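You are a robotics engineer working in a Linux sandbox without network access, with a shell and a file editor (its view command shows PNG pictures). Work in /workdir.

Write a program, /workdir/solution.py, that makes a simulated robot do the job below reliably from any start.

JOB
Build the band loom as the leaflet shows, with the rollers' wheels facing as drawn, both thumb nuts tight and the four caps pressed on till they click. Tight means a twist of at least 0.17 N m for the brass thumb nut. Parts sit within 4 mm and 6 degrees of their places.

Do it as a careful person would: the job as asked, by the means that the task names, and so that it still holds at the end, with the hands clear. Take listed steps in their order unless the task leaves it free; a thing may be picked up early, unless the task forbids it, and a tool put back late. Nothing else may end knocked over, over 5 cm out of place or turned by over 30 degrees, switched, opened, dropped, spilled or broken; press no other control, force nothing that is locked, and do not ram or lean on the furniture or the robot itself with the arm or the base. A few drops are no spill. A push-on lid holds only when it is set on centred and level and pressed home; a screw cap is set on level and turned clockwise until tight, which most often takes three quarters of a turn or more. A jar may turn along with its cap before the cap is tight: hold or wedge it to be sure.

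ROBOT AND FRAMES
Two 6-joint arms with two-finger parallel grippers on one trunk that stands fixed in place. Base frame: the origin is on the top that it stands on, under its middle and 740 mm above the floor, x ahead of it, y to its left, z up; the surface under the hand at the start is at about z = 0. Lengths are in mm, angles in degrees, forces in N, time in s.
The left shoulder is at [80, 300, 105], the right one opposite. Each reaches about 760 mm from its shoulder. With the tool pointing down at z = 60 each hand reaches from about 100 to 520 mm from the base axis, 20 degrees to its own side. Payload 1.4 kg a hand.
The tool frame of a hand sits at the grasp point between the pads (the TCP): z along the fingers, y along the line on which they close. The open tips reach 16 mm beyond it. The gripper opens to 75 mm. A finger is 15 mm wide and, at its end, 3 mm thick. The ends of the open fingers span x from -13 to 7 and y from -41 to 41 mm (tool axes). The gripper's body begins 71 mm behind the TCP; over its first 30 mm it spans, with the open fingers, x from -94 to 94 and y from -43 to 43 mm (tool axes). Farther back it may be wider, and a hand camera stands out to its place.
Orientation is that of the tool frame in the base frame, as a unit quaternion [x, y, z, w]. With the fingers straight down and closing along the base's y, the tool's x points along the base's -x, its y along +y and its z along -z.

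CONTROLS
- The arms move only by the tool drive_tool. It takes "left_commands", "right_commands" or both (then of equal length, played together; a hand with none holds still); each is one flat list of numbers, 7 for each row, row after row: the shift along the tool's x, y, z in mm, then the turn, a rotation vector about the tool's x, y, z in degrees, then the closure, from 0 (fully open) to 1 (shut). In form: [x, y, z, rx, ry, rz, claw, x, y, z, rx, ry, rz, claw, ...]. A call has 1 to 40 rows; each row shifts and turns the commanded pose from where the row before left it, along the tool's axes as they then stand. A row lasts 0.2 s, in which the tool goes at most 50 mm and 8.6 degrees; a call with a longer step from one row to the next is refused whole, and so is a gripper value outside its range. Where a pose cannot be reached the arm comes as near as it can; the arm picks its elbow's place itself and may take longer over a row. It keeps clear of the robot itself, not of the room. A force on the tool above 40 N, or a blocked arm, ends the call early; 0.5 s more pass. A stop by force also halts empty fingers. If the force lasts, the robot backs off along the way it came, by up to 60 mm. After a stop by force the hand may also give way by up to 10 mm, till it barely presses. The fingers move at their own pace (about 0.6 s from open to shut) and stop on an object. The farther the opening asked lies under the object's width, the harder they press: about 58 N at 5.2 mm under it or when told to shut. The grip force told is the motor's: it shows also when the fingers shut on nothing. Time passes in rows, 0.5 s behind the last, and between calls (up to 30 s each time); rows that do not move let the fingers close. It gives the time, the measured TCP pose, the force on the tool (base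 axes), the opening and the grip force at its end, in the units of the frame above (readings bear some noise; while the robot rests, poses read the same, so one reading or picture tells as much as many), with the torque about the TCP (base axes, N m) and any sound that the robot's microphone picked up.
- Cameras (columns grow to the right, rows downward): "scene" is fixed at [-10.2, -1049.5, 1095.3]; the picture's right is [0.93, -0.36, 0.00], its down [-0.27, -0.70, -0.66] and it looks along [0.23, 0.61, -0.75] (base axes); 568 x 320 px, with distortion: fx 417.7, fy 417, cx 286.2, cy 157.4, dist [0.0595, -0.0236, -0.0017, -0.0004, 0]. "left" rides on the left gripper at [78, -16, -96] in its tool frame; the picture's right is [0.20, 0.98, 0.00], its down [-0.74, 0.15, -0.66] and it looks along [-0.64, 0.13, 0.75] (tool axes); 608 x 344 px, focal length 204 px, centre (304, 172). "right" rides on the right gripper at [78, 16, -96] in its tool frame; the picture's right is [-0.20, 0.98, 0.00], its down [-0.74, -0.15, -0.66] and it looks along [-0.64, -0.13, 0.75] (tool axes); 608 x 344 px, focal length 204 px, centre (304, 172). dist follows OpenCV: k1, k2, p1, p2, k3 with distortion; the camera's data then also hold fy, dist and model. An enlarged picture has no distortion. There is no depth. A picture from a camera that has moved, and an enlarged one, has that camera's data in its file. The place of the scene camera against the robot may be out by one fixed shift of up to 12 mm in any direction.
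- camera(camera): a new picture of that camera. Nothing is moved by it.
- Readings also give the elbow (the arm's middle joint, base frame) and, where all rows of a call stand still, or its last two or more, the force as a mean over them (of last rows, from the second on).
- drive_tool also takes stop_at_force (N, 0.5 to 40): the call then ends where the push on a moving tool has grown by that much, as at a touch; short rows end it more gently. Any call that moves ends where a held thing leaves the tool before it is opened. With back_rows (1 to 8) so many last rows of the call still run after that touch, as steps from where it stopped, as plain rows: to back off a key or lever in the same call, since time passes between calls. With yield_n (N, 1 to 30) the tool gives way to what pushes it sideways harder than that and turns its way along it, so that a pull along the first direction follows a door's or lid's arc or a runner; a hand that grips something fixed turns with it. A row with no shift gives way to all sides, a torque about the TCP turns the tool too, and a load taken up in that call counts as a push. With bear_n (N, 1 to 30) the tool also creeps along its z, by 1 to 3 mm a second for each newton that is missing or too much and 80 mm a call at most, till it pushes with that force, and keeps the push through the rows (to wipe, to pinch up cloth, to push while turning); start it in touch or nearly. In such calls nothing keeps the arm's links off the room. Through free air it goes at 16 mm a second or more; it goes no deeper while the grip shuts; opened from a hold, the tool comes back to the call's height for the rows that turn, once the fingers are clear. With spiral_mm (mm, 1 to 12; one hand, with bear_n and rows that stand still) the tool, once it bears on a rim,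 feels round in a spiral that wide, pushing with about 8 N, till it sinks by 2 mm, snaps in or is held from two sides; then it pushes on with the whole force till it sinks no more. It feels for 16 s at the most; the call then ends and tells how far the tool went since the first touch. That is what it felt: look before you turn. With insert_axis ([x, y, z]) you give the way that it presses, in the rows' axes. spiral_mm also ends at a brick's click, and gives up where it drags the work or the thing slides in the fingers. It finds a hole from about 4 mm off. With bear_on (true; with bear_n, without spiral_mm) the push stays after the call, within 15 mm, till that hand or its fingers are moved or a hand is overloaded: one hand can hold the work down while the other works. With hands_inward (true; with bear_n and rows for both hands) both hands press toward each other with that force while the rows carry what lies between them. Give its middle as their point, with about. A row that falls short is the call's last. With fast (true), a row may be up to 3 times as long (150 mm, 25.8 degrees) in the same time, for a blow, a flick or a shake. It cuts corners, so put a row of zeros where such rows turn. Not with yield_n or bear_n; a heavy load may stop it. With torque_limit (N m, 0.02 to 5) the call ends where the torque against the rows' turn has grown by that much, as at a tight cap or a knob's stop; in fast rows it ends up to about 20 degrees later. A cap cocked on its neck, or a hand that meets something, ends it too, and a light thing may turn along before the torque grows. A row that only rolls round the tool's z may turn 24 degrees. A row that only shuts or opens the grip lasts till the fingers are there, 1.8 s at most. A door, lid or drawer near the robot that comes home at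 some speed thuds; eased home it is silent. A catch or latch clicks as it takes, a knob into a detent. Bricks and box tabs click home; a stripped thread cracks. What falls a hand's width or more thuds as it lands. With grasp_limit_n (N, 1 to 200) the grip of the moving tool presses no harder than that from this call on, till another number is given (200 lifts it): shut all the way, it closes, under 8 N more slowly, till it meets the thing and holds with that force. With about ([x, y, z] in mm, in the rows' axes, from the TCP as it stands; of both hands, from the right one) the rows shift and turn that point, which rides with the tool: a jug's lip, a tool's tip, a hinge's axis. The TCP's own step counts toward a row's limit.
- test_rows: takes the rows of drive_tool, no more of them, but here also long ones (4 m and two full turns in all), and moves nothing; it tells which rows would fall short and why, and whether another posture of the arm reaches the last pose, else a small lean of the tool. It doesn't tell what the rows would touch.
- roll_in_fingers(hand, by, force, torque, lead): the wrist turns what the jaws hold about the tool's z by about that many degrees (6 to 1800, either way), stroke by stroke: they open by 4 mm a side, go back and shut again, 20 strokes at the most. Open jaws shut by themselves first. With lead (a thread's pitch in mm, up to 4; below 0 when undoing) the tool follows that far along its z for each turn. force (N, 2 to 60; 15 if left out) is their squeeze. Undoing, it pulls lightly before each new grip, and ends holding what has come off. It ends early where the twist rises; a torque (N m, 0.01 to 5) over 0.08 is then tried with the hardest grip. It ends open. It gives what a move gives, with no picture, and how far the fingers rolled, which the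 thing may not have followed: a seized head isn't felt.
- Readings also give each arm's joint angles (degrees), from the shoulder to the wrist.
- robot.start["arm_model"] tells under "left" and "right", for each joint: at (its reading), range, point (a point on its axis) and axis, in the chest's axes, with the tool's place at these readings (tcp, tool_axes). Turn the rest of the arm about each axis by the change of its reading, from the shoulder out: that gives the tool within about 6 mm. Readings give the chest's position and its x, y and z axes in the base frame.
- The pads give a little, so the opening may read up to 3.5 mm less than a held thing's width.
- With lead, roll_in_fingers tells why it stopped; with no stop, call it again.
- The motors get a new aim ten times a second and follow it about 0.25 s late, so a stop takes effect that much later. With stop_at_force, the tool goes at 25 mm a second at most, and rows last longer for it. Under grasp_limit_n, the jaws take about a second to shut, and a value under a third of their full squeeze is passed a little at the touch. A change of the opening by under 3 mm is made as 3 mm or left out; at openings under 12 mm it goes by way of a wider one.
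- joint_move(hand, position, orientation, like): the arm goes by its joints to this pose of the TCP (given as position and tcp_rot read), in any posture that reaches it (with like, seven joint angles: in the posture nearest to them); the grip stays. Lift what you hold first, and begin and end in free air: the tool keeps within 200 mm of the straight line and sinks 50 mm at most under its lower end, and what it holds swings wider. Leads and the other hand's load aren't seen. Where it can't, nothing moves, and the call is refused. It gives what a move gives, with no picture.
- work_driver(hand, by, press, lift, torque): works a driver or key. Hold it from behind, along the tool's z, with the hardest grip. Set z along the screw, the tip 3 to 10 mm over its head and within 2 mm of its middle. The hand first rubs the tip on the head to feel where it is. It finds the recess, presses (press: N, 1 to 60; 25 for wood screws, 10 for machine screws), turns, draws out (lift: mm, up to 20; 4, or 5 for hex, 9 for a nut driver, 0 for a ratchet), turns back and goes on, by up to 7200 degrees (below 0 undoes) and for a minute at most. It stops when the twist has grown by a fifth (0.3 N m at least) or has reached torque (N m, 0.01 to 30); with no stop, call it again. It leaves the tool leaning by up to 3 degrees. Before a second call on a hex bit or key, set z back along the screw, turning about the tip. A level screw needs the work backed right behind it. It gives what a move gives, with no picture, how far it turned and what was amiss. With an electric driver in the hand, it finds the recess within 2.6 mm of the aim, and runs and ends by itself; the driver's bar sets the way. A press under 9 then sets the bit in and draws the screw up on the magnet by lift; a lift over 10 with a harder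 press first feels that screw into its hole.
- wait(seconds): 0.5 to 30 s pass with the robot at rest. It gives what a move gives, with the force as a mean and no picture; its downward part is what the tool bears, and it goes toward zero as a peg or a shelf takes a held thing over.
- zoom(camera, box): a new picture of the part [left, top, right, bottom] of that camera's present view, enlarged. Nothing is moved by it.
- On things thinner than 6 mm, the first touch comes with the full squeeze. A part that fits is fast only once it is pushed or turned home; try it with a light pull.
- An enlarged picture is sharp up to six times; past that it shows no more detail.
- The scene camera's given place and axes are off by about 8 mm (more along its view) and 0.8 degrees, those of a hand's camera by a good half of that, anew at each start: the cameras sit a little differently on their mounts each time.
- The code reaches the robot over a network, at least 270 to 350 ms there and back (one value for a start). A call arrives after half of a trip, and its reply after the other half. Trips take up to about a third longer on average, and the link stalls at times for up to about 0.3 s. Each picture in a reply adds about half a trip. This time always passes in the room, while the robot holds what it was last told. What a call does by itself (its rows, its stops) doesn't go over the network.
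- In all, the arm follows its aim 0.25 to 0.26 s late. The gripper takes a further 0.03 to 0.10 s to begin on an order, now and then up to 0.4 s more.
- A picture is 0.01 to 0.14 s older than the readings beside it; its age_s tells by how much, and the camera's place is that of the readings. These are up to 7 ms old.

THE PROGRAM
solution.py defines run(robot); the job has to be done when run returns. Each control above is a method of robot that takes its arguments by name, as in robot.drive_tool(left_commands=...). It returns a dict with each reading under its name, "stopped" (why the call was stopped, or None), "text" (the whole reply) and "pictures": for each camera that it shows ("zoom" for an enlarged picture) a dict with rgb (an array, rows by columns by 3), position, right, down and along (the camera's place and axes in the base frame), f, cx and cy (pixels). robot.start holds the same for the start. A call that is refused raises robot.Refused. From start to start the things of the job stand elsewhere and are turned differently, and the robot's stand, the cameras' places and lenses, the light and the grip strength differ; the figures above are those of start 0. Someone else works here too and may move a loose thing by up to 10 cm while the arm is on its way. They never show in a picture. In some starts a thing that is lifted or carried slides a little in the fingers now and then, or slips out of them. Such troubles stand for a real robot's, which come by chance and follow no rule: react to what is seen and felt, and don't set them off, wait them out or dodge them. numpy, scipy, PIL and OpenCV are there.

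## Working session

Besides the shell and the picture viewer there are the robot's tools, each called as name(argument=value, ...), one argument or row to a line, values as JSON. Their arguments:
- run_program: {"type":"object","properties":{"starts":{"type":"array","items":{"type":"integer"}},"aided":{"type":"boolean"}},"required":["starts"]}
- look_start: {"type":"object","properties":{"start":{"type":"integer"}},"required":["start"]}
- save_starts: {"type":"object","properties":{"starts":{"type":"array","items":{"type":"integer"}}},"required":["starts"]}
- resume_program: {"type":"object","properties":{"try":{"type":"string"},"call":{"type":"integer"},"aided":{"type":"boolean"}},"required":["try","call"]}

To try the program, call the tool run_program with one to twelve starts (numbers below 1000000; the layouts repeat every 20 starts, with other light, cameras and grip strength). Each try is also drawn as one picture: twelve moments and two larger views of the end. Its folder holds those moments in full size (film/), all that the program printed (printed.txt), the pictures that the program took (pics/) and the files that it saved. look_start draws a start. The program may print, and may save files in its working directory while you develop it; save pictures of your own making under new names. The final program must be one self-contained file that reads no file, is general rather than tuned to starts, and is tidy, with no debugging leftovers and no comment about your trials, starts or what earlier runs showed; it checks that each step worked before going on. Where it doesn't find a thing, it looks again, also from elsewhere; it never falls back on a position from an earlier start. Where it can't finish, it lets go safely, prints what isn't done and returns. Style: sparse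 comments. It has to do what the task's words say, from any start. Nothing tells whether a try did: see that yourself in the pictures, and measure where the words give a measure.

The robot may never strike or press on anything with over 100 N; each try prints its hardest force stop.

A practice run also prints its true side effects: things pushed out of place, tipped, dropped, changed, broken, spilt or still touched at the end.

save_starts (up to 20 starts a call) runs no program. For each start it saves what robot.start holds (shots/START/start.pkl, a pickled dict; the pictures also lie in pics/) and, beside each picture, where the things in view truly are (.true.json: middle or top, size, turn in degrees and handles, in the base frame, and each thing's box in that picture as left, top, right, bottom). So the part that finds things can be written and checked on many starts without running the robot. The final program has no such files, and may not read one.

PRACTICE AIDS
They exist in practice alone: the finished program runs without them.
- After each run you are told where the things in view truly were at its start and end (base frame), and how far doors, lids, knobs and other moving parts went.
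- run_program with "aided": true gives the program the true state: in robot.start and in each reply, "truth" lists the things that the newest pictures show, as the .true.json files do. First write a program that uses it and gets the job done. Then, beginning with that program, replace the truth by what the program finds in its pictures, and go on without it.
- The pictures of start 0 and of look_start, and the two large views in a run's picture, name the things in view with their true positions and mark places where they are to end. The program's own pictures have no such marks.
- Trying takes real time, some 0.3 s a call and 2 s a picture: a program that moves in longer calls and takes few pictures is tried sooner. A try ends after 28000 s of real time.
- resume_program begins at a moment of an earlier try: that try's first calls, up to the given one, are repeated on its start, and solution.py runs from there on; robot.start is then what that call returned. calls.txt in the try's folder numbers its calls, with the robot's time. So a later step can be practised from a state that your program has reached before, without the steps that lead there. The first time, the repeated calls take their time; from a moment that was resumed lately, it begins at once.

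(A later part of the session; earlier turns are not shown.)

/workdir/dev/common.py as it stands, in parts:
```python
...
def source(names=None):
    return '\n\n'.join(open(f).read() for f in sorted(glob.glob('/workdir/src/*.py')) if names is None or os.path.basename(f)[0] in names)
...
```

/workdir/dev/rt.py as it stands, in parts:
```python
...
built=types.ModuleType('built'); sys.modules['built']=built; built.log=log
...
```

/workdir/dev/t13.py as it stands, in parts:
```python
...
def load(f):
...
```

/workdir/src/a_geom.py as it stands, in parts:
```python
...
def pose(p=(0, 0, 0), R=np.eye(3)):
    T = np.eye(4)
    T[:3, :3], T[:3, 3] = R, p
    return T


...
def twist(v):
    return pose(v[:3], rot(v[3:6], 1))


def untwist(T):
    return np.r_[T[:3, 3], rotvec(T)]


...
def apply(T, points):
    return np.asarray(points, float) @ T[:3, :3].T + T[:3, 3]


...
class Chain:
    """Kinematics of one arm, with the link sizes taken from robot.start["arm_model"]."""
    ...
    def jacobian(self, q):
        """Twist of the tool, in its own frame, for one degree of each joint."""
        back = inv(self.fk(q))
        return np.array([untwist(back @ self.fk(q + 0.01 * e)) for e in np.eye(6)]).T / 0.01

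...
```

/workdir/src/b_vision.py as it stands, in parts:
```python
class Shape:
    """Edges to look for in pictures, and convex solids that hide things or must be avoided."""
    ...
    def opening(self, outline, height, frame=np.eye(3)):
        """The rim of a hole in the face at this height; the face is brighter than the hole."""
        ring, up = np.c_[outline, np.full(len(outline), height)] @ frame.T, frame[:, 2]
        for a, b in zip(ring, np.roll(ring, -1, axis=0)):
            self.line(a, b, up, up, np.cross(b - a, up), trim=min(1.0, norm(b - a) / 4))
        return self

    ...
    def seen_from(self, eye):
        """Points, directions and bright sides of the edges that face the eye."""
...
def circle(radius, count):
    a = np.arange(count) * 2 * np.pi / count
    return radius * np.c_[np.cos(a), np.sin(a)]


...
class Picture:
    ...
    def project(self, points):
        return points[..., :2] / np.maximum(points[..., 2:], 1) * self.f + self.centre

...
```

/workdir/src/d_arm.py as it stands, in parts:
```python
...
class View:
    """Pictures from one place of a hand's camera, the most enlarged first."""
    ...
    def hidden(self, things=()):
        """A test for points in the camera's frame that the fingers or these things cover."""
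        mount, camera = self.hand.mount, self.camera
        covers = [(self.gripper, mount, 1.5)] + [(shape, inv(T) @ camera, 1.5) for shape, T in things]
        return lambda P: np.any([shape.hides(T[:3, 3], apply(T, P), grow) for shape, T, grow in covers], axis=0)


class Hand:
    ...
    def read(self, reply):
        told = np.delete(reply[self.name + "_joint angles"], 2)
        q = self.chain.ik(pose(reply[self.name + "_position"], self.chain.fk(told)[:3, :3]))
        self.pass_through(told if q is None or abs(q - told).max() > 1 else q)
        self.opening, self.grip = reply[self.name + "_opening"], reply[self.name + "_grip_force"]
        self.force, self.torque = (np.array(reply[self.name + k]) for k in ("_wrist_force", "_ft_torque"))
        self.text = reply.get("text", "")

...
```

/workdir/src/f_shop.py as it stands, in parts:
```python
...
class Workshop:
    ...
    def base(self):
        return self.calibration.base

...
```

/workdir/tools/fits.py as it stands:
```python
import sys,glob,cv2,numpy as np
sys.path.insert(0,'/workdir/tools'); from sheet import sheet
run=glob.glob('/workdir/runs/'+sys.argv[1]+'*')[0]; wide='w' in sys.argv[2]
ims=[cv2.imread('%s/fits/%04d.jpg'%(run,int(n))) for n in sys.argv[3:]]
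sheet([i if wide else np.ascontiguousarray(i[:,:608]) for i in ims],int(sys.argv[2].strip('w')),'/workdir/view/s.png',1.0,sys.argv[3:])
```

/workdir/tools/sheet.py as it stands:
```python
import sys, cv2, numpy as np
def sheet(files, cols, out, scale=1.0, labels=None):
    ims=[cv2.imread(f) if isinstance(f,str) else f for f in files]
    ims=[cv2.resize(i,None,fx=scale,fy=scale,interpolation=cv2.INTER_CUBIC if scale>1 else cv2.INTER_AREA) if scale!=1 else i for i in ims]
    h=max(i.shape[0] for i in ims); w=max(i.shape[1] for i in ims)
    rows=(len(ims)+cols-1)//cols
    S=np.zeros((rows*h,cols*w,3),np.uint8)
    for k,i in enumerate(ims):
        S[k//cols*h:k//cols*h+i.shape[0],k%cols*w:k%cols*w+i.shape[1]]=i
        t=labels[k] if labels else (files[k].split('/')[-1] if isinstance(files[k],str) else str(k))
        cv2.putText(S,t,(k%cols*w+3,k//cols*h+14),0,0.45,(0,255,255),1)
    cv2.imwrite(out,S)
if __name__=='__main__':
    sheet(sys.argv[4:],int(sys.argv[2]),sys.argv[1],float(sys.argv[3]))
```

```bash
cd /workdir && cat runs/015_start9/log.txt
```

```text
5 pose [30.   31.91 57.3  80.79 90.   40.  ] [402.83 -69.4  150.01]
6 step 0.8 [-0.01  0.05 -0.1   0.55  0.1   0.09] [-0.33 -0.75 -0.9   0.14 -0.54 -0.44] [-0.3 -1.1  1.9]
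7 step 0.9 [0.05 0.15 0.69 0.66 0.09 0.25] [-0.31 -0.75 -0.21  0.2  -0.63 -0.36] [0.1 0.3 1.3]
8 step 1.0 [0.16 0.13 0.94 0.53 0.39 0.26] [-0.24 -0.87 -0.06  0.02 -0.41 -0.41] [0.8 0.1 2.6]
9 step 1.1 [0.21 0.14 0.94 0.52 0.5  0.31] [-0.23 -0.96 -0.16 -0.04 -0.38 -0.43] [0.9 0.2 1.2]
10 step 1.2 [0.23 1.02 0.61 1.17 0.5  0.63] [-0.25 -0.18 -0.59  0.56 -0.46 -0.18] [-6.4 -4.2 -3.2]
11 step 1.3 [0.36 1.02 0.64 1.15 0.71 0.66] [-0.16 -0.28 -0.66  0.49 -0.33 -0.21] [-0.9 -0.3  0.1]
12 step 1.4 [0.35 0.97 1.1  0.82 0.71 0.65] [-0.21 -0.43 -0.3   0.11 -0.41 -0.3 ] [2.4 0.5 2.1]
13 step 1.5 [0.33 1.37 0.79 1.44 0.7  0.63] [-0.27 -0.13 -0.71  0.68 -0.5  -0.38] [-2.6 -1.2 -1. ]
14 step 1.6 [0.32 1.39 0.75 1.46 0.7  0.62] [-0.32 -0.21 -0.85  0.64 -0.58 -0.46] [-1.8 -1.2 -1.2]
15 step 1.7 [0.4  1.38 1.02 1.2  1.   0.6 ] [-0.28 -0.32 -0.68  0.34 -0.36 -0.54] [-1.9 -2.  -0.2]
16 step 1.8 [0.4  1.37 1.05 1.17 1.   0.6 ] [-0.32 -0.43 -0.75  0.26 -0.44 -0.61] [-1.3 -0.8  0.9]
17 step 1.4 [0.32 1.43 0.95 1.22 0.9  0.62] [-0.24  0.03 -0.45  0.51 -0.22 -0.32] [-2.4 -2.1 -1.1]
18 step 1.0 [0.24 1.35 0.77 1.08 0.91 0.64] [-0.16  0.35 -0.23  0.57  0.11 -0.03] [-3.7 -2.5 -2.2]
19 step 0.6 [0.17 1.23 0.3  0.96 0.8  0.57] [-0.07  0.63 -0.3   0.66  0.32  0.17] [-0.8 -0.9 -0.4]
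20 step 0.2 [ 0.2   1.23 -0.23  0.69  0.7   0.4 ] [ 0.12  1.03 -0.43  0.59  0.54  0.26] [-1.  -1.5 -2.6]
21 step -0.2 [ 0.08  0.98 -0.56  0.28  0.4   0.18] [ 0.16  1.18 -0.36  0.38  0.56  0.31] [2.9 1.7 0.5]
22 step -0.3 [ 0.08  1.12 -0.81  0.48  0.4   0.18] [ 0.2   1.42 -0.51  0.64  0.64  0.38] [ 1.   0.7 -1.4]
23 step -0.4 [ 0.1   0.63 -0.92 -0.11  0.3   0.  ] [ 0.26  1.03 -0.52  0.09  0.62  0.27] [4.1 3.1 2. ]
24 step -0.5 [ 0.07  0.62 -1.03  0.    0.29 -0.03] [ 0.27  1.12 -0.53  0.26  0.69  0.3 ] [4.1 1.9 1.8]
25 step -0.6 [ 0.07  0.11 -0.62 -0.49 -0.1  -0.22] [ 0.31  0.71 -0.02 -0.19  0.38  0.18] [-1.4 -1.  -0.4]
26 step -0.7 [ 0.    0.11 -0.81 -0.3  -0.1  -0.3 ] [ 0.28  0.81 -0.11  0.05  0.46  0.18] [3.5 3.9 1.8]
27 step -0.8 [ 0.    0.08 -0.78 -0.3  -0.1  -0.2 ] [0.32 0.88 0.02 0.11 0.54 0.34] [2.  1.4 0.7]
28 step -0.9 [-0.03 -0.35 -0.58 -0.57 -0.21 -0.23] [ 0.33  0.55  0.32 -0.11  0.51  0.37] [ 2.2  1.5 -0.2]
29 step -1.0 [-0.06 -0.32 -0.65 -0.53 -0.19 -0.26] [ 0.34  0.68  0.35 -0.02  0.61  0.41] [ 1.3  0.8 -0.6]
30 step -1.1 [-0.24 -0.42 -0.64 -0.54 -0.61 -0.64] [0.2  0.68 0.46 0.02 0.27 0.1 ] [2.1 1.7 1.4]
31 step -1.2 [-0.26 -0.52 -0.51 -0.66 -0.69 -0.66] [ 0.22  0.68  0.69 -0.05  0.27  0.14] [-0.4  0.4 -1.9]
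32 step -1.3 [-0.31 -0.38 -1.45 -0.37 -0.8  -0.71] [ 0.21  0.92 -0.15  0.29  0.24  0.16] [-1.3  0.1 -2. ]
33 step -1.4 [-0.37 -0.53 -1.58 -0.49 -0.79 -0.67] [ 0.19  0.87 -0.18  0.23  0.33  0.27] [1.4 1.3 0.1]
34 hold [-0.37 -0.65 -1.44 -0.61 -0.79 -0.67]
35 hold [-0.38 -0.8  -1.2  -0.81 -0.8  -0.68]
36 hold [-0.38 -0.65 -1.45 -0.59 -0.8  -0.68]
37     [-0.43 -1.51 -0.04 -0.41 -0.38 -0.33]
38 dither 1.6 10 1 1 [-0.15 -0.23  0.16  0.07  0.09 -0.15] [-0.14 -1.71  0.8 ]
39     [0.12 0.6  1.12 0.04 0.48 0.13]
40 dither 1.6 10 1 -1 [-0.09 -0.31  0.55 -0.25  0.    0.01] [-0.44 -1.01 -0.3 ]
41     [-0.38 -0.82  0.26 -0.4  -0.27 -0.38]
42 dither 1.6 10 2 1 [ 0.04 -0.06  0.6  -0.24  0.01  0.04] [-0.94 -0.21 -2.2 ]
43     [ 0.26  0.68  1.51 -0.13  0.38  0.46]
44 dither 1.6 10 2 -1 [-0.15 -0.35  0.84 -0.49 -0.11 -0.35] [-0.34 -1.31 -1.2 ]
45     [-0.31 -0.59 -0.15 -0.82 -0.48 -0.61]
46 dither 1.5 6 2 1 [-0.07 -0.16  1.61 -0.66 -0.11 -0.17] [-2.04 -1.51 -5.9 ]
47     [ 0.17  0.54  1.57 -0.34  0.29  0.17]
48 dither 1.5 6 2 -1 [-0.08 -0.48  0.48 -0.3   0.   -0.18] [-0.24 -0.91  1.2 ]
49     [-0.32 -1.38  0.66 -0.74 -0.38 -0.42]
50 dither 2 12 1 1 [ 0.   -0.29  0.51 -0.13  0.   -0.1 ] [-1.14 -0.71 -0.3 ]
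51     [ 0.19  0.49  1.55 -0.28  0.27  0.19]
52 dither 2 12 1 -1 [-0.05 -0.65  1.05 -0.6  -0.01 -0.15] [-0.94 -1.01 -0.1 ]
53     [-0.27 -0.57 -0.19  0.2  -0.27 -0.37]
54 dither 1.6 10 1 1 [ 0.11 -0.36  1.24 -0.58  0.2   0.11] [-1.64 -0.61 -3.  ]
55     [ 0.23  0.69  1.28 -0.11  0.48  0.33]
56 dither 1.6 10 1 -1 [ 0.08 -0.21  1.04 -0.43 -0.   -0.02] [-1.74 -0.31 -3.1 ]
57     [ 0.04 -0.96 -0.   -0.6  -0.48 -0.16]
58 dither 1.6 10 2 1 [ 0.26 -0.29  1.52 -0.54  0.31  0.26] [-2.94 -0.41 -4.8 ]
59     [ 0.41 -0.03  2.35 -0.47  0.47  0.51]
60 dither 1.6 10 2 -1 [ 0.1  -0.74  1.2  -0.36  0.2   0.  ] [-2.54 -1.31 -0.3 ]
```

```bash
cd /workdir && cat > dev/t20.py <<'EOF'
exec(open('/workdir/dev/common.py').read()); exec(source('a'))
L=devlog.load(sys.argv[1]); st=L[0][3]; ch=Chain(st['arm_model']['right'],np.array(st['chest position']))
for n,name,kw,r in L[1:]:
    if name=='joint_move' and kw['hand']=='right': C=pose(kw['position'],Rotation.from_quat(kw['orientation']).as_matrix())
    if name=='drive_tool' and 'right_commands' in kw:
        for row in np.reshape(kw['right_commands'],(-1,7)): C=C@twist(row)
        q=np.delete(r['right_joint angles'],2); T=pose(r['right_position'],Rotation.from_quat(r['right_tcp_rot']).as_matrix())
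        if int(sys.argv[2])<=n<=int(sys.argv[3]): print(n,r['time'],'q',q,'q-cmd',q-ch.ik(C),'pos-cmd',(T-C)[:3,3],'fk(q)-pos',(ch.fk(q)-T)[:3,3])
EOF
python dev/t20.py runs/015_start9 5 60
```

```text
5 14.5 q [30.  31.8 56.7 81.2 89.3 39.9] q-cmd [-0.22 -0.66 -0.05  0.13 -0.26 -0.47] pos-cmd [-0.56 -1.46  4.74] fk(q)-pos [ 0.19 -0.02  0.07]
6 15.7 q [30.  32.  57.1 81.4 90.1 40.1] q-cmd [-0.32 -0.71 -1.    0.2  -0.54 -0.44] pos-cmd [ 1.91 -0.07  9.23] fk(q)-pos [0.07 0.09 0.13]
7 17.2 q [30.1 32.  58.1 81.4 90.1 40.3] q-cmd [-0.26 -0.81 -0.1   0.15 -0.62 -0.3 ] pos-cmd [-0.35 -0.91  6.27] fk(q)-pos [-0.34  0.25 -0.1 ]
8 18.5 q [30.2 32.1 58.1 81.4 90.4 40.3] q-cmd [-0.2  -0.81 -0.2   0.1  -0.4  -0.37] pos-cmd [-0.1  -0.96  6.3 ] fk(q)-pos [-0.02  0.34  0.18]
9 19.8 q [30.2 32.1 58.1 81.4 90.5 40.3] q-cmd [-0.24 -0.91 -0.3   0.05 -0.38 -0.44] pos-cmd [ 0.35 -0.7   7.34] fk(q)-pos [ 0.13 -0.01  0.24]
10 21.0 q [30.2 32.9 57.9 82.  90.5 40.6] q-cmd [-0.28 -0.21 -0.6   0.6  -0.46 -0.21] pos-cmd [-0.2  -0.74  3.97] fk(q)-pos [-0.01 -0.27  0.22]
11 22.2 q [30.3 32.9 57.9 82.  90.7 40.6] q-cmd [-0.22 -0.31 -0.7   0.54 -0.34 -0.27] pos-cmd [ 0.05 -0.27  4.89] fk(q)-pos [ 0.09 -0.48  0.32]
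12 23.6 q [30.3 32.9 58.3 81.7 90.7 40.6] q-cmd [-0.26 -0.41 -0.4   0.19 -0.42 -0.34] pos-cmd [ 0.41 -0.31  4.32] fk(q)-pos [ 0.16 -0.3   0.31]
13 24.8 q [30.3 33.2 58.3 82.1 90.7 40.6] q-cmd [-0.3  -0.21 -0.5   0.54 -0.5  -0.41] pos-cmd [-0.23 -0.94  4.14] fk(q)-pos [-0.06 -0.27 -0.37]
14 26.0 q [30.3 33.2 58.3 82.1 90.7 40.6] q-cmd [-0.34 -0.31 -0.6   0.49 -0.58 -0.48] pos-cmd [ 0.34 -0.77  5.26] fk(q)-pos [-0.16 -0.27 -0.37]
15 27.3 q [30.4 33.3 58.3 82.  91.  40.6] q-cmd [-0.28 -0.31 -0.7   0.34 -0.36 -0.54] pos-cmd [ 1.1  -0.8   5.17] fk(q)-pos [0.01 0.01 0.01]
16 28.6 q [30.4 33.3 58.3 82.  91.  40.6] q-cmd [-0.32 -0.41 -0.8   0.29 -0.44 -0.61] pos-cmd [ 1.57 -0.62  6.18] fk(q)-pos [0.01 0.01 0.11]
17 29.9 q [30.3 33.3 58.3 82.  90.9 40.6] q-cmd [-0.26 -0.01 -0.4   0.49 -0.22 -0.34] pos-cmd [ 0.01 -1.41  1.82] fk(q)-pos [-0.04 -0.22  0.05]
18 31.2 q [30.2 33.3 58.  81.9 90.9 40.6] q-cmd [-0.2   0.39 -0.3   0.6   0.1  -0.07] pos-cmd [-0.5  -1.96 -1.4 ] fk(q)-pos [ 0.28 -0.2   0.01]
19 32.5 q [30.2 33.2 57.4 81.9 90.8 40.6] q-cmd [-0.04  0.69 -0.5   0.8   0.32  0.2 ] pos-cmd [-0.47 -1.77 -3.16] fk(q)-pos [-0.03  0.2   0.47]
20 33.7 q [30.2 33.2 56.9 81.6 90.7 40.4] q-cmd [ 0.12  1.09 -0.6   0.7   0.54  0.27] pos-cmd [ 0.   -0.63 -5.48] fk(q)-pos [0.08 0.05 0.34]
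21 35.0 q [30.1 33.  56.6 81.1 90.4 40.2] q-cmd [ 0.18  1.29 -0.5   0.41  0.56  0.34] pos-cmd [ 0.62  0.04 -6.84] fk(q)-pos [ 0.24  0.32 -0.13]
22 36.3 q [30.1 33.  56.6 81.2 90.4 40.2] q-cmd [ 0.22  1.39 -0.4   0.56  0.64  0.4 ] pos-cmd [ 0.21 -0.09 -7.91] fk(q)-pos [-0.13  0.11 -0.24]
23 37.5 q [30.1 32.5 56.4 80.7 90.3 40. ] q-cmd [ 0.26  0.99 -0.5   0.11  0.62  0.27] pos-cmd [ 1.7   1.29 -5.09] fk(q)-pos [-0.15 -0.11  0.18]
24 38.8 q [30.1 32.5 56.4 80.7 90.3 40. ] q-cmd [ 0.3   1.09 -0.4   0.16  0.7   0.34] pos-cmd [ 1.29  0.86 -5.77] fk(q)-pos [-0.15  0.19 -0.32]
25 40.1 q [30.1 32.1 56.5 80.4 89.9 39.8] q-cmd [ 0.34  0.79 -0.2  -0.09  0.38  0.2 ] pos-cmd [ 0.59  1.85 -4.95] fk(q)-pos [0.06 0.25 0.24]
26 41.4 q [30.  32.  56.5 80.5 89.9 39.7] q-cmd [ 0.28  0.79 -0.1   0.06  0.46  0.17] pos-cmd [ 0.29  1.13 -5.34] fk(q)-pos [-0.08 -0.08  0.1 ]
27 42.7 q [30.  32.  56.5 80.5 89.9 39.8] q-cmd [0.32 0.89 0.   0.11 0.54 0.34] pos-cmd [-0.21  1.02 -6.43] fk(q)-pos [ 0.03 -0.01  0.01]
28 43.9 q [30.  31.6 56.6 80.3 89.8 39.8] q-cmd [ 0.36  0.59  0.2  -0.04  0.52  0.41] pos-cmd [-0.5   1.   -5.42] fk(q)-pos [-0.05  0.24  0.22]
29 45.2 q [29.9 31.6 56.6 80.3 89.8 39.7] q-cmd [0.3  0.69 0.3  0.02 0.6  0.37] pos-cmd [-0.69  0.7  -6.51] fk(q)-pos [ 0.14 -0.24  0.11]
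30 46.4 q [29.8 31.5 56.6 80.3 89.4 39.4] q-cmd [0.24 0.69 0.4  0.07 0.28 0.14] pos-cmd [-1.08  0.19 -6.91] fk(q)-pos [-0.18  0.27  0.17]
31 47.7 q [29.7 31.5 56.5 80.3 89.3 39.3] q-cmd [0.18 0.79 0.4  0.12 0.26 0.11] pos-cmd [-1.47  0.19 -7.91] fk(q)-pos [ 0.33 -0.11  0.46]
32 48.9 q [29.7 31.5 55.9 80.4 89.2 39.3] q-cmd [ 0.22  0.89 -0.1   0.27  0.24  0.18] pos-cmd [-0.35  0.88 -5.92] fk(q)-pos [-0.13  0.02 -0.01]
33 50.1 q [29.6 31.3 55.8 80.3 89.2 39.3] q-cmd [ 0.16  0.79 -0.1   0.22  0.32  0.24] pos-cmd [ 0.17  0.79 -5.42] fk(q)-pos [-0.17 -0.33  0.16]
34 51.7 q [29.6 31.3 55.8 80.2 89.2 39.3] q-cmd [ 0.16  0.79 -0.1   0.12  0.32  0.24] pos-cmd [ 0.17  0.79 -5.22] fk(q)-pos [ 0.2  -0.12 -0.  ]
35 53.2 q [29.6 31.2 55.8 80.2 89.2 39.3] q-cmd [ 0.16  0.69 -0.1   0.12  0.32  0.24] pos-cmd [ 0.17  0.69 -5.22] fk(q)-pos [ 0.12 -0.07  0.69]
36 54.7 q [29.6 31.2 55.9 80.2 89.2 39.3] q-cmd [0.16 0.69 0.   0.12 0.32 0.24] pos-cmd [ 0.17  0.69 -5.12] fk(q)-pos [-0.14 -0.22  0.14]
37 55.9 q [30.  31.6 58.2 81.  90.5 40.4] q-cmd [-0.44 -1.41 -0.2  -0.35 -0.38 -0.34] pos-cmd [ 1.85 -1.4  10.54] fk(q)-pos [0.32 0.09 0.02]
38 59.0 q [29.9 31.7 57.5 80.8 90.1 39.9] q-cmd [-0.1  -0.21  0.2   0.01  0.1  -0.1 ] pos-cmd [-0.14 -1.7   0.8 ] fk(q)-pos [-0.04  0.37 -0.31]
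39 60.3 q [29.7 31.4 57.4 80.2 89.6 39.4] q-cmd [ 0.14  0.59  1.2  -0.03  0.48  0.14] pos-cmd [-2.38 -1.81 -9.41] fk(q)-pos [-0.    0.12 -0.31]
40 63.3 q [29.9 31.6 57.9 80.5 90.  40. ] q-cmd [-0.1  -0.31  0.6  -0.29  0.    0.  ] pos-cmd [-0.44 -1.   -0.3 ] fk(q)-pos [ 0.06 -0.04 -0.2 ]
41 64.6 q [30.  32.2 58.7 80.9 90.6 40.3] q-cmd [-0.44 -0.81  0.3  -0.45 -0.28 -0.44] pos-cmd [ 1.35 -1.7   4.54] fk(q)-pos [ 0.29 -0.32 -0.26]
42 69.6 q [30.  31.9 57.7 80.7 90.  40. ] q-cmd [ 0.   -0.01  0.4  -0.09  0.    0.  ] pos-cmd [-0.94 -0.2  -2.2 ] fk(q)-pos [ 0.17 -0.23  0.51]
43 70.9 q [29.8 31.5 57.6 80.2 89.5 39.7] q-cmd [ 0.24  0.69  1.4  -0.03  0.38  0.44] pos-cmd [ -3.38  -0.71 -11.61] fk(q)-pos [ 0.01 -0.17  0.39]
44 76.0 q [29.9 31.6 58.  80.4 89.9 39.7] q-cmd [-0.1  -0.31  0.7  -0.39 -0.1  -0.3 ] pos-cmd [-0.34 -1.3  -1.2 ] fk(q)-pos [-0.13  0.34  0.3 ]
45 77.2 q [30.1 32.5 58.  80.7 90.4 40.1] q-cmd [-0.34 -0.51 -0.4  -0.65 -0.48 -0.64] pos-cmd [3.55 0.7  4.84] fk(q)-pos [ 0.23 -0.12  0.52]
46 80.7 q [30.  31.8 58.8 80.2 89.9 39.9] q-cmd [ 0.   -0.11  1.5  -0.59 -0.1  -0.1 ] pos-cmd [-2.04 -1.5  -5.9 ] fk(q)-pos [-0.16  0.5   0.16]
47 81.9 q [29.7 31.3 57.8 79.9 89.4 39.4] q-cmd [ 0.14  0.49  1.6  -0.33  0.28  0.14] pos-cmd [ -2.68  -0.91 -10.81] fk(q)-pos [-0.06 -0.31  0.16]
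48 85.3 q [29.9 31.4 57.9 80.4 90.  39.8] q-cmd [-0.1  -0.51  0.6  -0.39  0.   -0.2 ] pos-cmd [-0.24 -0.9   1.2 ] fk(q)-pos [ 0.07 -0.16 -0.33]
49 86.5 q [30.1 31.6 59.1 80.6 90.5 40.3] q-cmd [-0.34 -1.41  0.7  -0.75 -0.38 -0.44] pos-cmd [ 0.75 -1.2   6.64] fk(q)-pos [-0.03 -0.19  0.02]
50 90.1 q [30.  31.7 57.7 80.7 90.  39.9] q-cmd [ 0.   -0.21  0.4  -0.09  0.   -0.1 ] pos-cmd [-1.14 -0.7  -0.3 ] fk(q)-pos [ 0.23  0.11 -0.03]
51 91.3 q [29.8 31.4 57.6 80.  89.4 39.5] q-cmd [ 0.24  0.59  1.4  -0.23  0.28  0.24] pos-cmd [ -2.98  -0.91 -10.41] fk(q)-pos [ 0.1   0.51 -0.05]
52 94.8 q [30.  31.3 58.2 80.3 90.  39.9] q-cmd [ 0.   -0.61  0.9  -0.49  0.   -0.1 ] pos-cmd [-0.94 -1.   -0.1 ] fk(q)-pos [-0.14  0.32  0.35]
53 96.0 q [30.1 32.4 58.2 81.6 90.6 40.3] q-cmd [-0.34 -0.61 -0.2   0.25 -0.28 -0.44] pos-cmd [ 0.15 -1.5   4.74] fk(q)-pos [ 0.04 -0.53  0.33]
54 99.1 q [30.1 31.6 58.4 80.3 90.2 40.1] q-cmd [ 0.1  -0.31  1.1  -0.49  0.2   0.1 ] pos-cmd [-1.64 -0.6  -3.  ] fk(q)-pos [ 0.14 -0.03  0.24]
55 100.3 q [29.8 31.4 57.6 80.1 89.6 39.6] q-cmd [ 0.24  0.59  1.4  -0.13  0.48  0.34] pos-cmd [ -2.58  -0.91 -10.71] fk(q)-pos [-0.35 -0.12  0.14]
56 103.3 q [30.1 31.7 58.3 80.4 90.  40. ] q-cmd [ 0.1  -0.21  1.   -0.39  0.    0.  ] pos-cmd [-1.74 -0.3  -3.1 ] fk(q)-pos [-0.11  0.07  0.17]
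57 104.5 q [30.5 32.  58.6 80.6 90.4 40.6] q-cmd [ 0.06 -1.01  0.2  -0.75 -0.48 -0.14] pos-cmd [0.75 2.3  6.74] fk(q)-pos [-0.11  0.1  -0.54]
58 109.6 q [30.2 31.7 58.7 80.3 90.3 40.2] q-cmd [ 0.2  -0.21  1.4  -0.49  0.3   0.2 ] pos-cmd [-2.94 -0.4  -4.8 ] fk(q)-pos [ 0.43 -0.26  0.  ]
59 110.9 q [30.  30.7 58.7 79.7 89.6 39.8] q-cmd [ 0.44 -0.11  2.5  -0.53  0.48  0.54] pos-cmd [ -5.38  -0.91 -10.51] fk(q)-pos [-0.35  0.07 -0.08]
60 116.0 q [30.1 31.1 58.6 80.4 90.2 40. ] q-cmd [ 0.1  -0.81  1.3  -0.39  0.2   0.  ] pos-cmd [-2.54 -1.3  -0.3 ] fk(q)-pos [-0.22 -0.13  0.04]
```

```bash
cd /workdir && python dev/t20.py runs/013_start9 50 145 | sed 's/fk(q).*//'
```

```text
55 167.7 q [-36.7  17.3  99.8  62.   80.7 -72.6] q-cmd [-0.17 -0.21 -0.01  0.09  0.49  0.43] pos-cmd [-1.25 -1.82  1.89] 
58 170.0 q [-36.2  18.1 101.8  58.7  81.  -72.2] q-cmd [-0.15 -0.39 -0.32  0.13 -0.42 -0.47] pos-cmd [ 1.84 -0.98  3.3 ] 
61 172.7 q [-36.3  18.1 102.2  58.   81.2 -71.9] q-cmd [ 0.16  0.53 -0.45  0.16 -0.4  -0.23] pos-cmd [ 2.64  0.89 -1.04] 
62 174.0 q [-35.5  19.7 104.7  54.   81.  -71.4] q-cmd [ 0.07 -0.4  -0.57  0.25  0.28 -0.12] pos-cmd [ 2.04 -2.36  4.5 ] 
63 175.2 q [-35.9  19.6 105.   53.8  81.1 -71.8] q-cmd [ 0.2   0.31 -0.48  0.33 -0.32  0.09] pos-cmd [ 1.98  1.48 -0.16] 
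64 176.5 q [-36.   19.7 105.   53.7  81.1 -71.9] q-cmd [ 0.29 -0.29  0.46  0.18 -0.26 -0.04] pos-cmd [-0.78  3.59 -0.05] 
65 177.7 q [-36.   19.7 105.   53.7  81.1 -71.8] q-cmd [ 0.29 -0.29  0.46  0.18 -0.26  0.06] pos-cmd [-0.68  3.49 -0.05] 
66 179.4 q [-35.7  17.6  98.9  62.1  81.1 -71.7] q-cmd [ 0.04  0.9   0.75 -0.63 -0.26 -0.3 ] pos-cmd [-1.36  1.61 -8.73] 
69 184.9 q [42.6 27.5 67.8 78.7 93.2 45.4] q-cmd [ 0.03 -0.88  0.74 -0.51 -0.36  0.02] pos-cmd [-1.5  0.2  2.8] 
72 187.6 q [42.3 27.3 73.7 73.7 93.4 45. ] q-cmd [ 0.46  0.46  0.42 -0.31 -0.35  0.36] pos-cmd [-3.44  3.11 -5.09] 
73 188.8 q [42.  27.4 73.6 73.9 93.1 45. ] q-cmd [ 0.45 -0.38  1.23 -0.61  0.19  0.28] pos-cmd [-3.47 -0.17 -3.16] 
74 190.1 q [42.3 27.4 72.5 74.2 93.2 45. ] q-cmd [-0.13 -0.43  0.75 -0.49  0.25  0.24] pos-cmd [ 0.33 -1.72 -0.78] 
75 191.3 q [42.3 27.4 73.5 74.2 93.2 44.9] q-cmd [-0.19 -0.49  0.07 -0.38  0.2   0.09] pos-cmd [ 2.24 -0.41  2.43] 
76 192.6 q [42.3 27.6 72.9 74.5 93.2 45. ] q-cmd [-0.24 -0.32  0.34  0.01  0.16 -0.26] pos-cmd [ 0.44 -2.45  0.9 ] 
79 195.1 q [42.5 27.5 72.9 74.3 93.4 45.1] q-cmd [-0.14  0.59 -0.52  0.39 -0.17 -0.32] pos-cmd [ 0.97 -0.36 -1.5 ] 
80 196.4 q [42.3 27.5 72.9 74.3 93.3 45.1] q-cmd [ 0.07  0.79 -0.66  0.61 -0.24 -0.44] pos-cmd [-0.5   0.55 -2.52] 
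81 197.6 q [42.2 27.5 73.3 73.7 93.3 45.1] q-cmd [ 0.12  1.   -0.33  0.15 -0.19 -0.55] pos-cmd [-0.09  0.68 -4.74] 
82 198.9 q [42.1 27.3 73.  74.2 93.3 45.2] q-cmd [ 0.14  0.94  0.36 -0.08 -0.15 -0.57] pos-cmd [-1.67  0.15 -7.48] 
85 201.4 q [42.  27.3 73.  74.2 93.1 45.2] q-cmd [ 0.13  0.75  0.48 -0.06  0.22 -0.44] pos-cmd [-1.14 -1.13 -6.99] 
86 202.7 q [42.2 27.1 73.4 73.7 93.2 45.3] q-cmd [ 0.04  0.64  0.03 -0.21  0.27 -0.25] pos-cmd [ 0.56 -0.06 -4.42] 
87 204.0 q [42.3 27.1 73.4 73.9 93.2 45.3] q-cmd [-0.14 -0.76  0.8  -0.46  0.22  0.42] pos-cmd [-0.24 -1.64  0.98] 
88 205.2 q [42.4 27.6 72.5 74.3 93.2 44.9] q-cmd [-0.02 -0.54  0.55 -0.36  0.17  0.26] pos-cmd [-0.13 -1.    0.99] 
91 207.9 q [42.5 27.5 76.  71.3 93.2 45. ] q-cmd [-0.13  0.88 -0.21  0.05  0.17 -0.5 ] pos-cmd [ 1.5  -1.18 -5.12] 
92 208.9 q [42.4 27.  77.1 70.2 93.2 45.1] q-cmd [ 0.24  0.38 -0.69  0.54  0.17 -0.42] pos-cmd [-0.3   0.39  0.58] 
93 210.2 q [42.3 26.7 77.7 69.7 93.2 45.1] q-cmd [ 0.26 -1.06 -1.39  1.38  0.17 -0.43] pos-cmd [-0.4   0.96 12.93] 
94 211.5 q [42.3 26.6 77.9 69.4 93.1 45.1] q-cmd [ 0.3  -1.2  -2.03  1.97  0.07 -0.44] pos-cmd [-0.44  1.17 16.83] 
95 213.1 q [42.1 25.9 78.9 68.5 93.1 45.1] q-cmd [ 0.12 -1.95 -1.65  1.73 -0.49 -0.44] pos-cmd [-1.04  1.71 19.84] 
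98 215.7 q [42.1 27.6 79.2 67.9 93.1 45.1] q-cmd [ 0.12 -0.25 -1.35  1.13 -0.49 -0.44] pos-cmd [-0.44  2.31  7.64] 
99 217.3 q [43.  27.3 71.4 76.2 93.1 45.8] q-cmd [-0.08  1.    0.27 -0.36 -0.49 -0.15] pos-cmd [-0.5   1.03 -7.28] 
100 223.7 q [  26.4   34.5   76.5   70.1   87.6 -105.6] q-cmd [ 0.46 -0.68  0.34  0.1   0.25  0.46] pos-cmd [-2.17  1.78  4.01] 
103 226.2 q [  26.4   36.1   76.8   67.6   87.9 -105.6] q-cmd [ 0.39 -0.64 -0.44  0.24 -0.39  0.5 ] pos-cmd [0.07 4.17 6.71] 
106 228.8 q [  26.4   36.4   77.3   67.    87.9 -105.9] q-cmd [ 0.41 -0.47 -0.51  0.32 -0.32  0.2 ] pos-cmd [0.12 4.32 5.22] 
107 230.0 q [  26.3   36.6   79.8   64.1   87.7 -105.5] q-cmd [ 0.41 -0.9  -0.16  0.2   0.33 -0.19] pos-cmd [0.57 2.33 7.52] 
108 231.3 q [  26.1   37.2   80.    63.9   87.6 -105.5] q-cmd [ 0.33 -0.82  0.73  0.22  0.16 -0.14] pos-cmd [-3.3   0.89  3.12] 
109 232.8 q [  26.5   37.1   79.5   63.8   87.7 -105.6] q-cmd [-0.13  0.58  0.35  0.29 -0.33  0.32] pos-cmd [-3.44 -2.08 -5.78] 
110 234.2 q [  26.4   37.    79.9   63.6   87.8 -105.7] q-cmd [ 0.14  0.55 -0.02  0.01 -0.16  0.16] pos-cmd [-1.47  1.06 -3.86] 
111 235.5 q [  26.2   37.    79.5   64.2   87.7 -105.8] q-cmd [-0.03 -0.61  0.24  0.12 -0.23  0.02] pos-cmd [-1.33  0.28  2.81] 
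112 236.7 q [  26.3   37.    79.5   64.1   87.7 -105.8] q-cmd [ 0.07 -0.61  0.24  0.02 -0.23  0.02] pos-cmd [-1.33  0.88  2.81] 
113 238.4 q [  26.3   35.6   73.4   71.9   87.7 -105.8] q-cmd [ 0.24  0.77  0.93 -0.59 -0.23  0.02] pos-cmd [-2.94  0.81 -9.79] 
116 242.2 q [  54.9   16.3   85.2   79.3   86.9 -107.5] q-cmd [-0.12 -0.52  0.24 -0.42  0.17  0.07] pos-cmd [ 1.08 -0.03  1.72] 
119 244.6 q [  54.6   16.3   88.9   75.4   87.1 -107.6] q-cmd [ 0.39  0.51 -0.43  0.49 -0.62 -0.03] pos-cmd [-3.41  2.34 -1.83] 
120 245.9 q [  54.2   16.4   89.1   74.5   87.2 -107.3] q-cmd [ 0.14 -0.41  0.43 -0.05 -0.7  -0.29] pos-cmd [-3.61  0.66 -0.22] 
121 247.2 q [  54.5   16.4   89.1   74.6   87.2 -107.2] q-cmd [-0.13 -0.32  0.66 -0.56 -0.56 -0.15] pos-cmd [-0.86  0.19 -1.19] 
122 248.5 q [  54.6   16.3   89.1   74.8   87.3 -107.3] q-cmd [-0.26  0.28  0.71 -0.7  -0.35 -0.22] pos-cmd [ 0.02 -0.28 -4.93] 
123 249.8 q [  54.8   16.4   89.1   75.1   87.  -107.3] q-cmd [-0.16 -0.29  0.87 -0.49  0.17 -0.18] pos-cmd [ 0.34 -2.21 -2.09] 
126 252.3 q [  54.7   16.3   89.3   75.1   87.1 -107.4] q-cmd [ 0.    0.3  -0.17 -0.38 -0.39  0.1 ] pos-cmd [ 0.59  2.74 -1.2 ] 
127 253.5 q [  54.5   16.4   89.    75.4   87.2 -107.3] q-cmd [ 0.19  0.33  0.44 -0.01 -0.43 -0.25] pos-cmd [-3.23  0.15 -3.93] 
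128 254.8 q [  54.4   16.4   88.4   75.4   87.2 -107.3] q-cmd [ 0.2   0.27 -0.09  0.5  -0.34 -0.21] pos-cmd [-2.92  0.32 -1.62] 
129 256.1 q [  54.5   16.3   89.    74.9   87.2 -107.3] q-cmd [ 0.26  0.3  -0.27  0.32 -0.27 -0.17] pos-cmd [-1.84  1.44 -1.11] 
132 258.6 q [  54.1   16.3   89.4   75.    87.2 -107.3] q-cmd [ 0.38  0.44  0.1  -0.5  -0.52  0.16] pos-cmd [-2.01  3.85 -3.33] 
133 259.9 q [  54.4   16.4   89.1   75.3   87.2 -107.3] q-cmd [-0.12 -0.48  0.7  -0.43 -0.42  0.13] pos-cmd [-1.38 -0.57 -0.14] 
134 261.2 q [  54.4   16.3   88.4   75.3   87.2 -107.4] q-cmd [-0.11  0.36  0.24  0.38 -0.33 -0.01] pos-cmd [-1.74 -1.74 -3.87] 
135 262.4 q [  54.5   16.4   88.6   75.2   87.2 -107.2] q-cmd [ 0.01 -0.45 -0.4   0.22 -0.27 -0.18] pos-cmd [0.02 1.47 4.86] 
138 264.8 q [  54.5   16.3   89.2   74.9   87.3 -107.3] q-cmd [-0.08  0.38 -0.9   0.82 -0.45  0.29] pos-cmd [-0.51  1.21  1.31] 
139 265.9 q [  54.3   16.4   90.    74.2   87.6 -107.6] q-cmd [ 0.   -0.65 -0.74  0.79 -0.14 -0.01] pos-cmd [-0.01  0.63  7.34] 
140 267.0 q [  54.6   16.3   90.4   73.6   87.4 -107.2] q-cmd [-0.32 -0.75 -0.97  0.86  0.64 -0.42] pos-cmd [ 3.58 -1.95  8.67] 
141 268.2 q [  54.8   16.1   90.8   73.3   87.7 -106.9] q-cmd [-0.25 -1.03 -1.19  1.23  0.95 -0.12] pos-cmd [ 3.96 -2.36 11.7 ] 
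```

```bash
cd /workdir && cat > dev/t21.py <<'EOF'
exec(open('/workdir/dev/common.py').read()); exec(source('a'))
def series(run,hand='right'):
    L=devlog.load(run); st=L[0][3]; ch=Chain(st['arm_model'][hand],np.array(st['chest position'])); out=[]; C=None
    for n,name,kw,r in L[1:]:
        if name=='joint_move' and kw['hand']==hand and 'refused' not in r: C=pose(kw['position'],Rotation.from_quat(kw['orientation']).as_matrix())
        if name=='drive_tool' and hand+'_commands' in kw and C is not None:
            for row in np.reshape(kw[hand+'_commands'],(-1,7)): C=C@twist(row)
            q=np.delete(r[hand+'_joint angles'],2); T=ch.fk(q); J=ch.jacobian(q)
            w=np.r_[T[:3,:3].T@r[hand+'_wrist_force']/1000*180/np.pi,T[:3,:3].T@r[hand+'_ft_torque']]
            out.append((n,q,ch.ik(C),J.T@w))
    return out
if __name__=='__main__':
  for run in ('runs/015_start9','runs/013_start9'):
    S=series(run); lag=np.array([s[1]-s[2] for s in S]); tau=np.array([s[3] for s in S])
    A=np.c_[lag,np.ones(len(lag))]; K=np.linalg.lstsq(A,tau,rcond=None)[0]; print(run,'\n',K.T,'\n resid',(tau-A@K).std(0),'of',tau.std(0))
  for s in series('runs/015_start9')[1:35]: print(s[0],s[1]-s[2],s[3])
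EOF
python dev/t21.py
```

```text
runs/015_start9 
 [[ 0.52  0.19  0.09  0.05 -0.57 -0.02 -0.03]
 [-0.63  0.31  0.6   0.74  0.12 -0.33 -0.09]
 [-0.95 -0.09  0.71  1.18  0.23 -0.71 -0.14]
 [-0.62 -0.29  0.39  0.84  0.05 -0.51 -0.08]
 [-0.23 -0.06  0.03  0.07  0.23 -0.04  0.  ]
 [ 0.03  0.06 -0.04 -0.11  0.04  0.08  0.  ]] 
 resid [0.18 0.42 0.72 0.55 0.08 0.08] of [0.21 0.52 0.82 0.68 0.09 0.11]
runs/013_start9 
 [[ 0.52 -0.04  0.13  0.07 -0.12 -0.1  -0.04]
 [-0.29  0.54  1.07  0.09 -0.03  0.1  -0.02]
 [-0.36  0.16  1.67  0.41  0.14  0.11 -0.05]
 [-0.18 -0.22  0.87  0.37  0.18  0.11 -0.  ]
 [-0.33 -0.01 -0.11 -0.13  0.12  0.05  0.03]
 [ 0.07  0.01  0.08  0.11 -0.03  0.07 -0.  ]] 
 resid [0.27 0.5  0.89 0.58 0.13 0.12] of [0.3  0.95 1.32 0.76 0.17 0.13]
5 [-0.22 -0.66 -0.05  0.13 -0.26 -0.47] [-0.17  0.6   1.49  1.3   0.19 -0.26]
6 [-0.32 -0.71 -1.    0.2  -0.54 -0.44] [-0.21 -0.82 -0.37  0.14  0.05 -0.14]
7 [-0.26 -0.81 -0.1   0.15 -0.62 -0.3 ] [ 0.16 -0.48 -0.35 -0.05 -0.1  -0.06]
8 [-0.2  -0.81 -0.2   0.1  -0.4  -0.37] [-0.13 -0.92 -0.72 -0.12 -0.05  0.01]
9 [-0.24 -0.91 -0.3   0.05 -0.38 -0.44] [-0.11 -0.39 -0.41 -0.17 -0.07  0.  ]
10 [-0.28 -0.21 -0.6   0.6  -0.46 -0.21] [ 0.1   0.91  2.14  1.79  0.08 -0.3 ]
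11 [-0.22 -0.31 -0.7   0.54 -0.34 -0.27] [ 0.12 -0.07  0.15  0.23 -0.09 -0.03]
12 [-0.26 -0.41 -0.4   0.19 -0.42 -0.34] [-0.37 -0.69 -0.9  -0.51  0.02  0.04]
13 [-0.3  -0.21 -0.5   0.54 -0.5  -0.41] [ 0.21  0.31  0.79  0.7  -0.05 -0.09]
14 [-0.34 -0.31 -0.6   0.49 -0.58 -0.48] [ 0.02  0.45  0.75  0.57  0.02 -0.08]
15 [-0.28 -0.31 -0.7   0.34 -0.36 -0.54] [-0.18 -0.04  0.51  0.61  0.09 -0.16]
16 [-0.32 -0.41 -0.8   0.29 -0.44 -0.61] [ 0.03 -0.37  0.09  0.4  -0.07 -0.04]
17 [-0.26 -0.01 -0.4   0.49 -0.22 -0.34] [-0.16  0.36  0.89  0.79  0.14 -0.11]
18 [-0.2   0.39 -0.3   0.6   0.1  -0.07] [-0.02  0.74  1.4   1.1   0.09 -0.13]
19 [-0.04  0.69 -0.5   0.8   0.32  0.2 ] [-0.15  0.15  0.34  0.31  0.12 -0.02]
20 [ 0.12  1.09 -0.6   0.7   0.54  0.27] [-0.32  0.98  0.96  0.42  0.23 -0.05]
21 [ 0.18  1.29 -0.5   0.41  0.56  0.34] [-0.11 -0.   -0.68 -0.76  0.    0.13]
22 [ 0.22  1.39 -0.4   0.56  0.64  0.4 ] [-0.04  0.62  0.15 -0.26  0.05  0.08]
23 [ 0.26  0.99 -0.5   0.11  0.62  0.27] [ 0.05 -0.55 -1.4  -1.24 -0.05  0.23]
24 [ 0.3   1.09 -0.4   0.16  0.7   0.34] [-0.35 -0.51 -1.26 -1.11  0.06  0.17]
25 [ 0.34  0.79 -0.2  -0.09  0.38  0.2 ] [-0.03 -0.01  0.31  0.33  0.01 -0.04]
26 [ 0.28  0.79 -0.1   0.06  0.46  0.17] [ 0.5  -0.42 -1.28 -1.18 -0.29  0.24]
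27 [0.32 0.89 0.   0.11 0.54 0.34] [ 0.01 -0.19 -0.63 -0.63 -0.05  0.09]
28 [ 0.36  0.59  0.2  -0.04  0.52  0.41] [-0.02  0.21 -0.41 -0.64  0.05  0.1 ]
29 [0.3  0.69 0.3  0.02 0.6  0.37] [-0.05  0.3  -0.12 -0.37  0.06  0.06]
30 [0.24 0.69 0.4  0.07 0.28 0.14] [ 0.15 -0.37 -0.78 -0.62 -0.11  0.05]
31 [0.18 0.79 0.4  0.12 0.26 0.11] [ 0.22  0.79  0.56  0.11 -0.    0.01]
32 [ 0.22  0.89 -0.1   0.27  0.24  0.18] [ 0.31  0.74  0.71  0.3  -0.01  0.  ]
33 [ 0.16  0.79 -0.1   0.22  0.32  0.24] [ 0.06  0.08 -0.32 -0.43 -0.04  0.13]
34 [ 0.16  0.79 -0.1   0.12  0.32  0.24] [ 0.04 -0.14 -0.72 -0.73 -0.03  0.14]
35 [ 0.16  0.69 -0.1   0.12  0.32  0.24] [-0.08  0.35 -0.39 -0.71  0.08  0.1 ]
36 [0.16 0.69 0.   0.12 0.32 0.24] [-0.39  0.01 -0.82 -0.95  0.16  0.15]
37 [-0.44 -1.41 -0.2  -0.35 -0.38 -0.34] [-0.14 -0.77 -0.44  0.05 -0.05 -0.01]
38 [-0.1  -0.21  0.2   0.01  0.1  -0.1 ] [-0.44 -0.09 -0.34 -0.31  0.15  0.03]
```

```bash
cd /workdir && cat > dev/t22.py <<'EOF'
exec(open('/workdir/dev/common.py').read()); exec(source('abcdef'))
L={n:(name,kw,r) for n,name,kw,r in devlog.load('runs/013_start9')}
ims=[]
for n,box in ((70,(230,60,400,200)),(96,(230,100,400,240)),(117,(80,0,330,200)),(142,(100,0,270,140))):
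    im=L[n][2]['pictures']['zoom']['rgb'][:,:,::-1]; ims.append(cv2.resize(im[box[1]:box[3],box[0]:box[2]],(600,480),interpolation=cv2.INTER_CUBIC))
sheet(ims,2,'view/s.png')
EOF
python dev/t22.py; python tools/fits.py 013_start9 1w 71 118 143; cp view/s.png view/s2.png; python dev/t22.py
```

```text
(no output)
```

View /workdir/view/s.png

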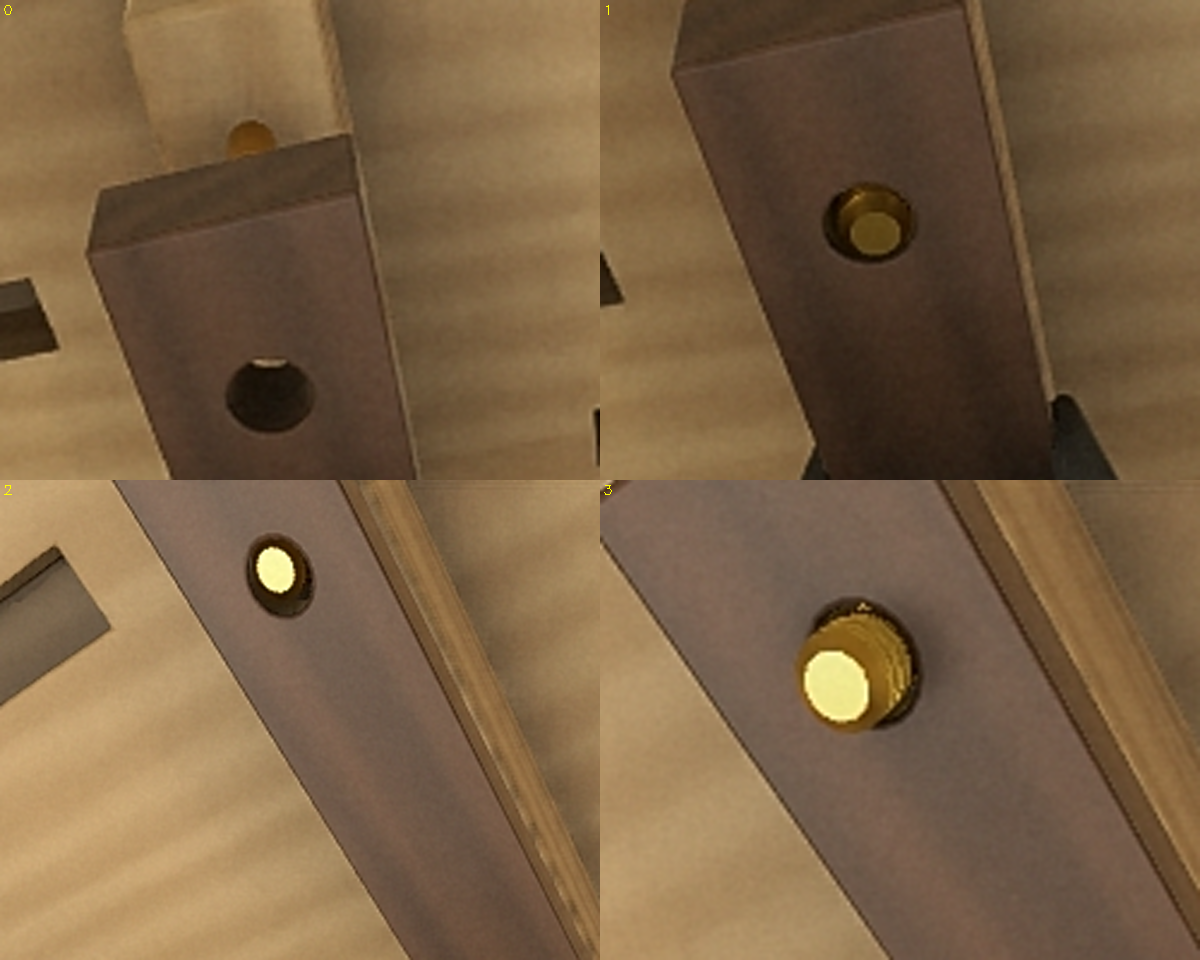

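```bash
cd /workdir && cat > dev/replay.py <<'EOF'
exec(open('/workdir/dev/rt.py').read())
sys.path.insert(0,'/workdir/tools'); from sheet import sheet
def log(*a,show=None): pass
built.log=log
def overlay(pic,shape,T,hidden=None,scale=1,im=None,col=(0,0,255)):
    if im is None: im=cv2.resize(np.ascontiguousarray(pic.rgb[:,:,::-1]).astype(np.uint8),None,fx=scale,fy=scale,interpolation=cv2.INTER_CUBIC)
    e=shape.seen_from(inv(T)[:3,3]); P=apply(T,e[:,0]); ok=P[:,2]>10
    if hidden: ok&=~hidden(P)
    for u,v in (pic.project(P[ok])+0.5)*scale-0.5:
        if abs(u)<1e4 and abs(v)<1e4: cv2.circle(im,(int(round(u*16)),int(round(v*16))),14,col,-1,cv2.LINE_AA,4)
    return im
def state(path): return pickle.load(open('/workdir/runs/'+path+'.pkl','rb'))[1]
_L={}
def calls(run):
    if run not in _L: _L[run]={n:(name,kw,r) for n,name,kw,r in devlog.load('/workdir/runs/'+run)}
    return _L[run]
def view_at(run,w,n):
    """view whose wide picture is call n"""
    L=calls(run); h=w.hands[L[n][1]['camera']=='right']; k=n
    while h.name+'_opening' not in L[k][2]: k-=1
    h.read(L[k][2]); h.way=np.zeros(6)
    data=[L[n-1][2]['pictures']['zoom']] if L[n-1][0]=='zoom' else []
    data.append(list(L[n][2]['pictures'].values())[0])
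    return View(h,[Picture(d) for d in data])
EOF
cat > dev/t23.py <<'EOF'
exec(open('/workdir/dev/replay.py').read())
w=state('013_start9/nut')
for n in (118,125,131,137,143):
    v=view_at('013_start9',w,n); bar=w.base@pose((-66,0,71))
    fb=Fit(v.pictures,BASE,inv(v.camera)@w.base,np.diag([2,2,2,.5,.5,.5]),v.hidden([(BAR.shape,bar)]))
    f=Fit(v.pictures,BAR.shape,fb.pose@pose((-66,0,71)),np.diag([1,1,3,2,1,1]),v.hidden())
    print(n,round(fb.score,2),round(f.score,2),untwist(inv(fb.pose)@f.pose))
    for r,h in ((1.9,87),):
        tip=Shape(1).opening(circle(r,12)[::-1],0)
        f=Fit(v.pictures[:1],tip,fb.pose@pose((-66,34,h)),np.diag([.2,.2,2,.1,.1,.1])); print('   tip',f.score,untwist(inv(fb.pose)@f.pose))
EOF
python dev/t23.py
```

```text
118 0.99 0.92 [-65.91  -0.72  79.5    0.45  -0.48   0.13]
   tip 1.0 [-65.95  33.99  86.05  -0.     0.     0.  ]
125 0.98 0.88 [-65.87  -0.58  79.45   0.64  -0.4    0.07]
   tip 1.0 [-65.95  34.01  85.87  -0.     0.     0.  ]
131 0.99 0.87 [-65.89  -0.48  79.3    0.84  -0.45   0.06]
   tip 1.0 [-65.95  33.99  85.93  -0.     0.    -0.  ]
137 0.99 0.9 [-65.82  -0.55  79.9   -0.36  -0.48   0.31]
   tip 1.0 [-65.95  34.01  86.02  -0.     0.    -0.  ]
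143 0.97 0.84 [-65.73   0.03  71.6   -0.41  -0.49   0.39]
   tip 1.0 [-65.95  34.02  85.71  -0.     0.     0.  ]
```

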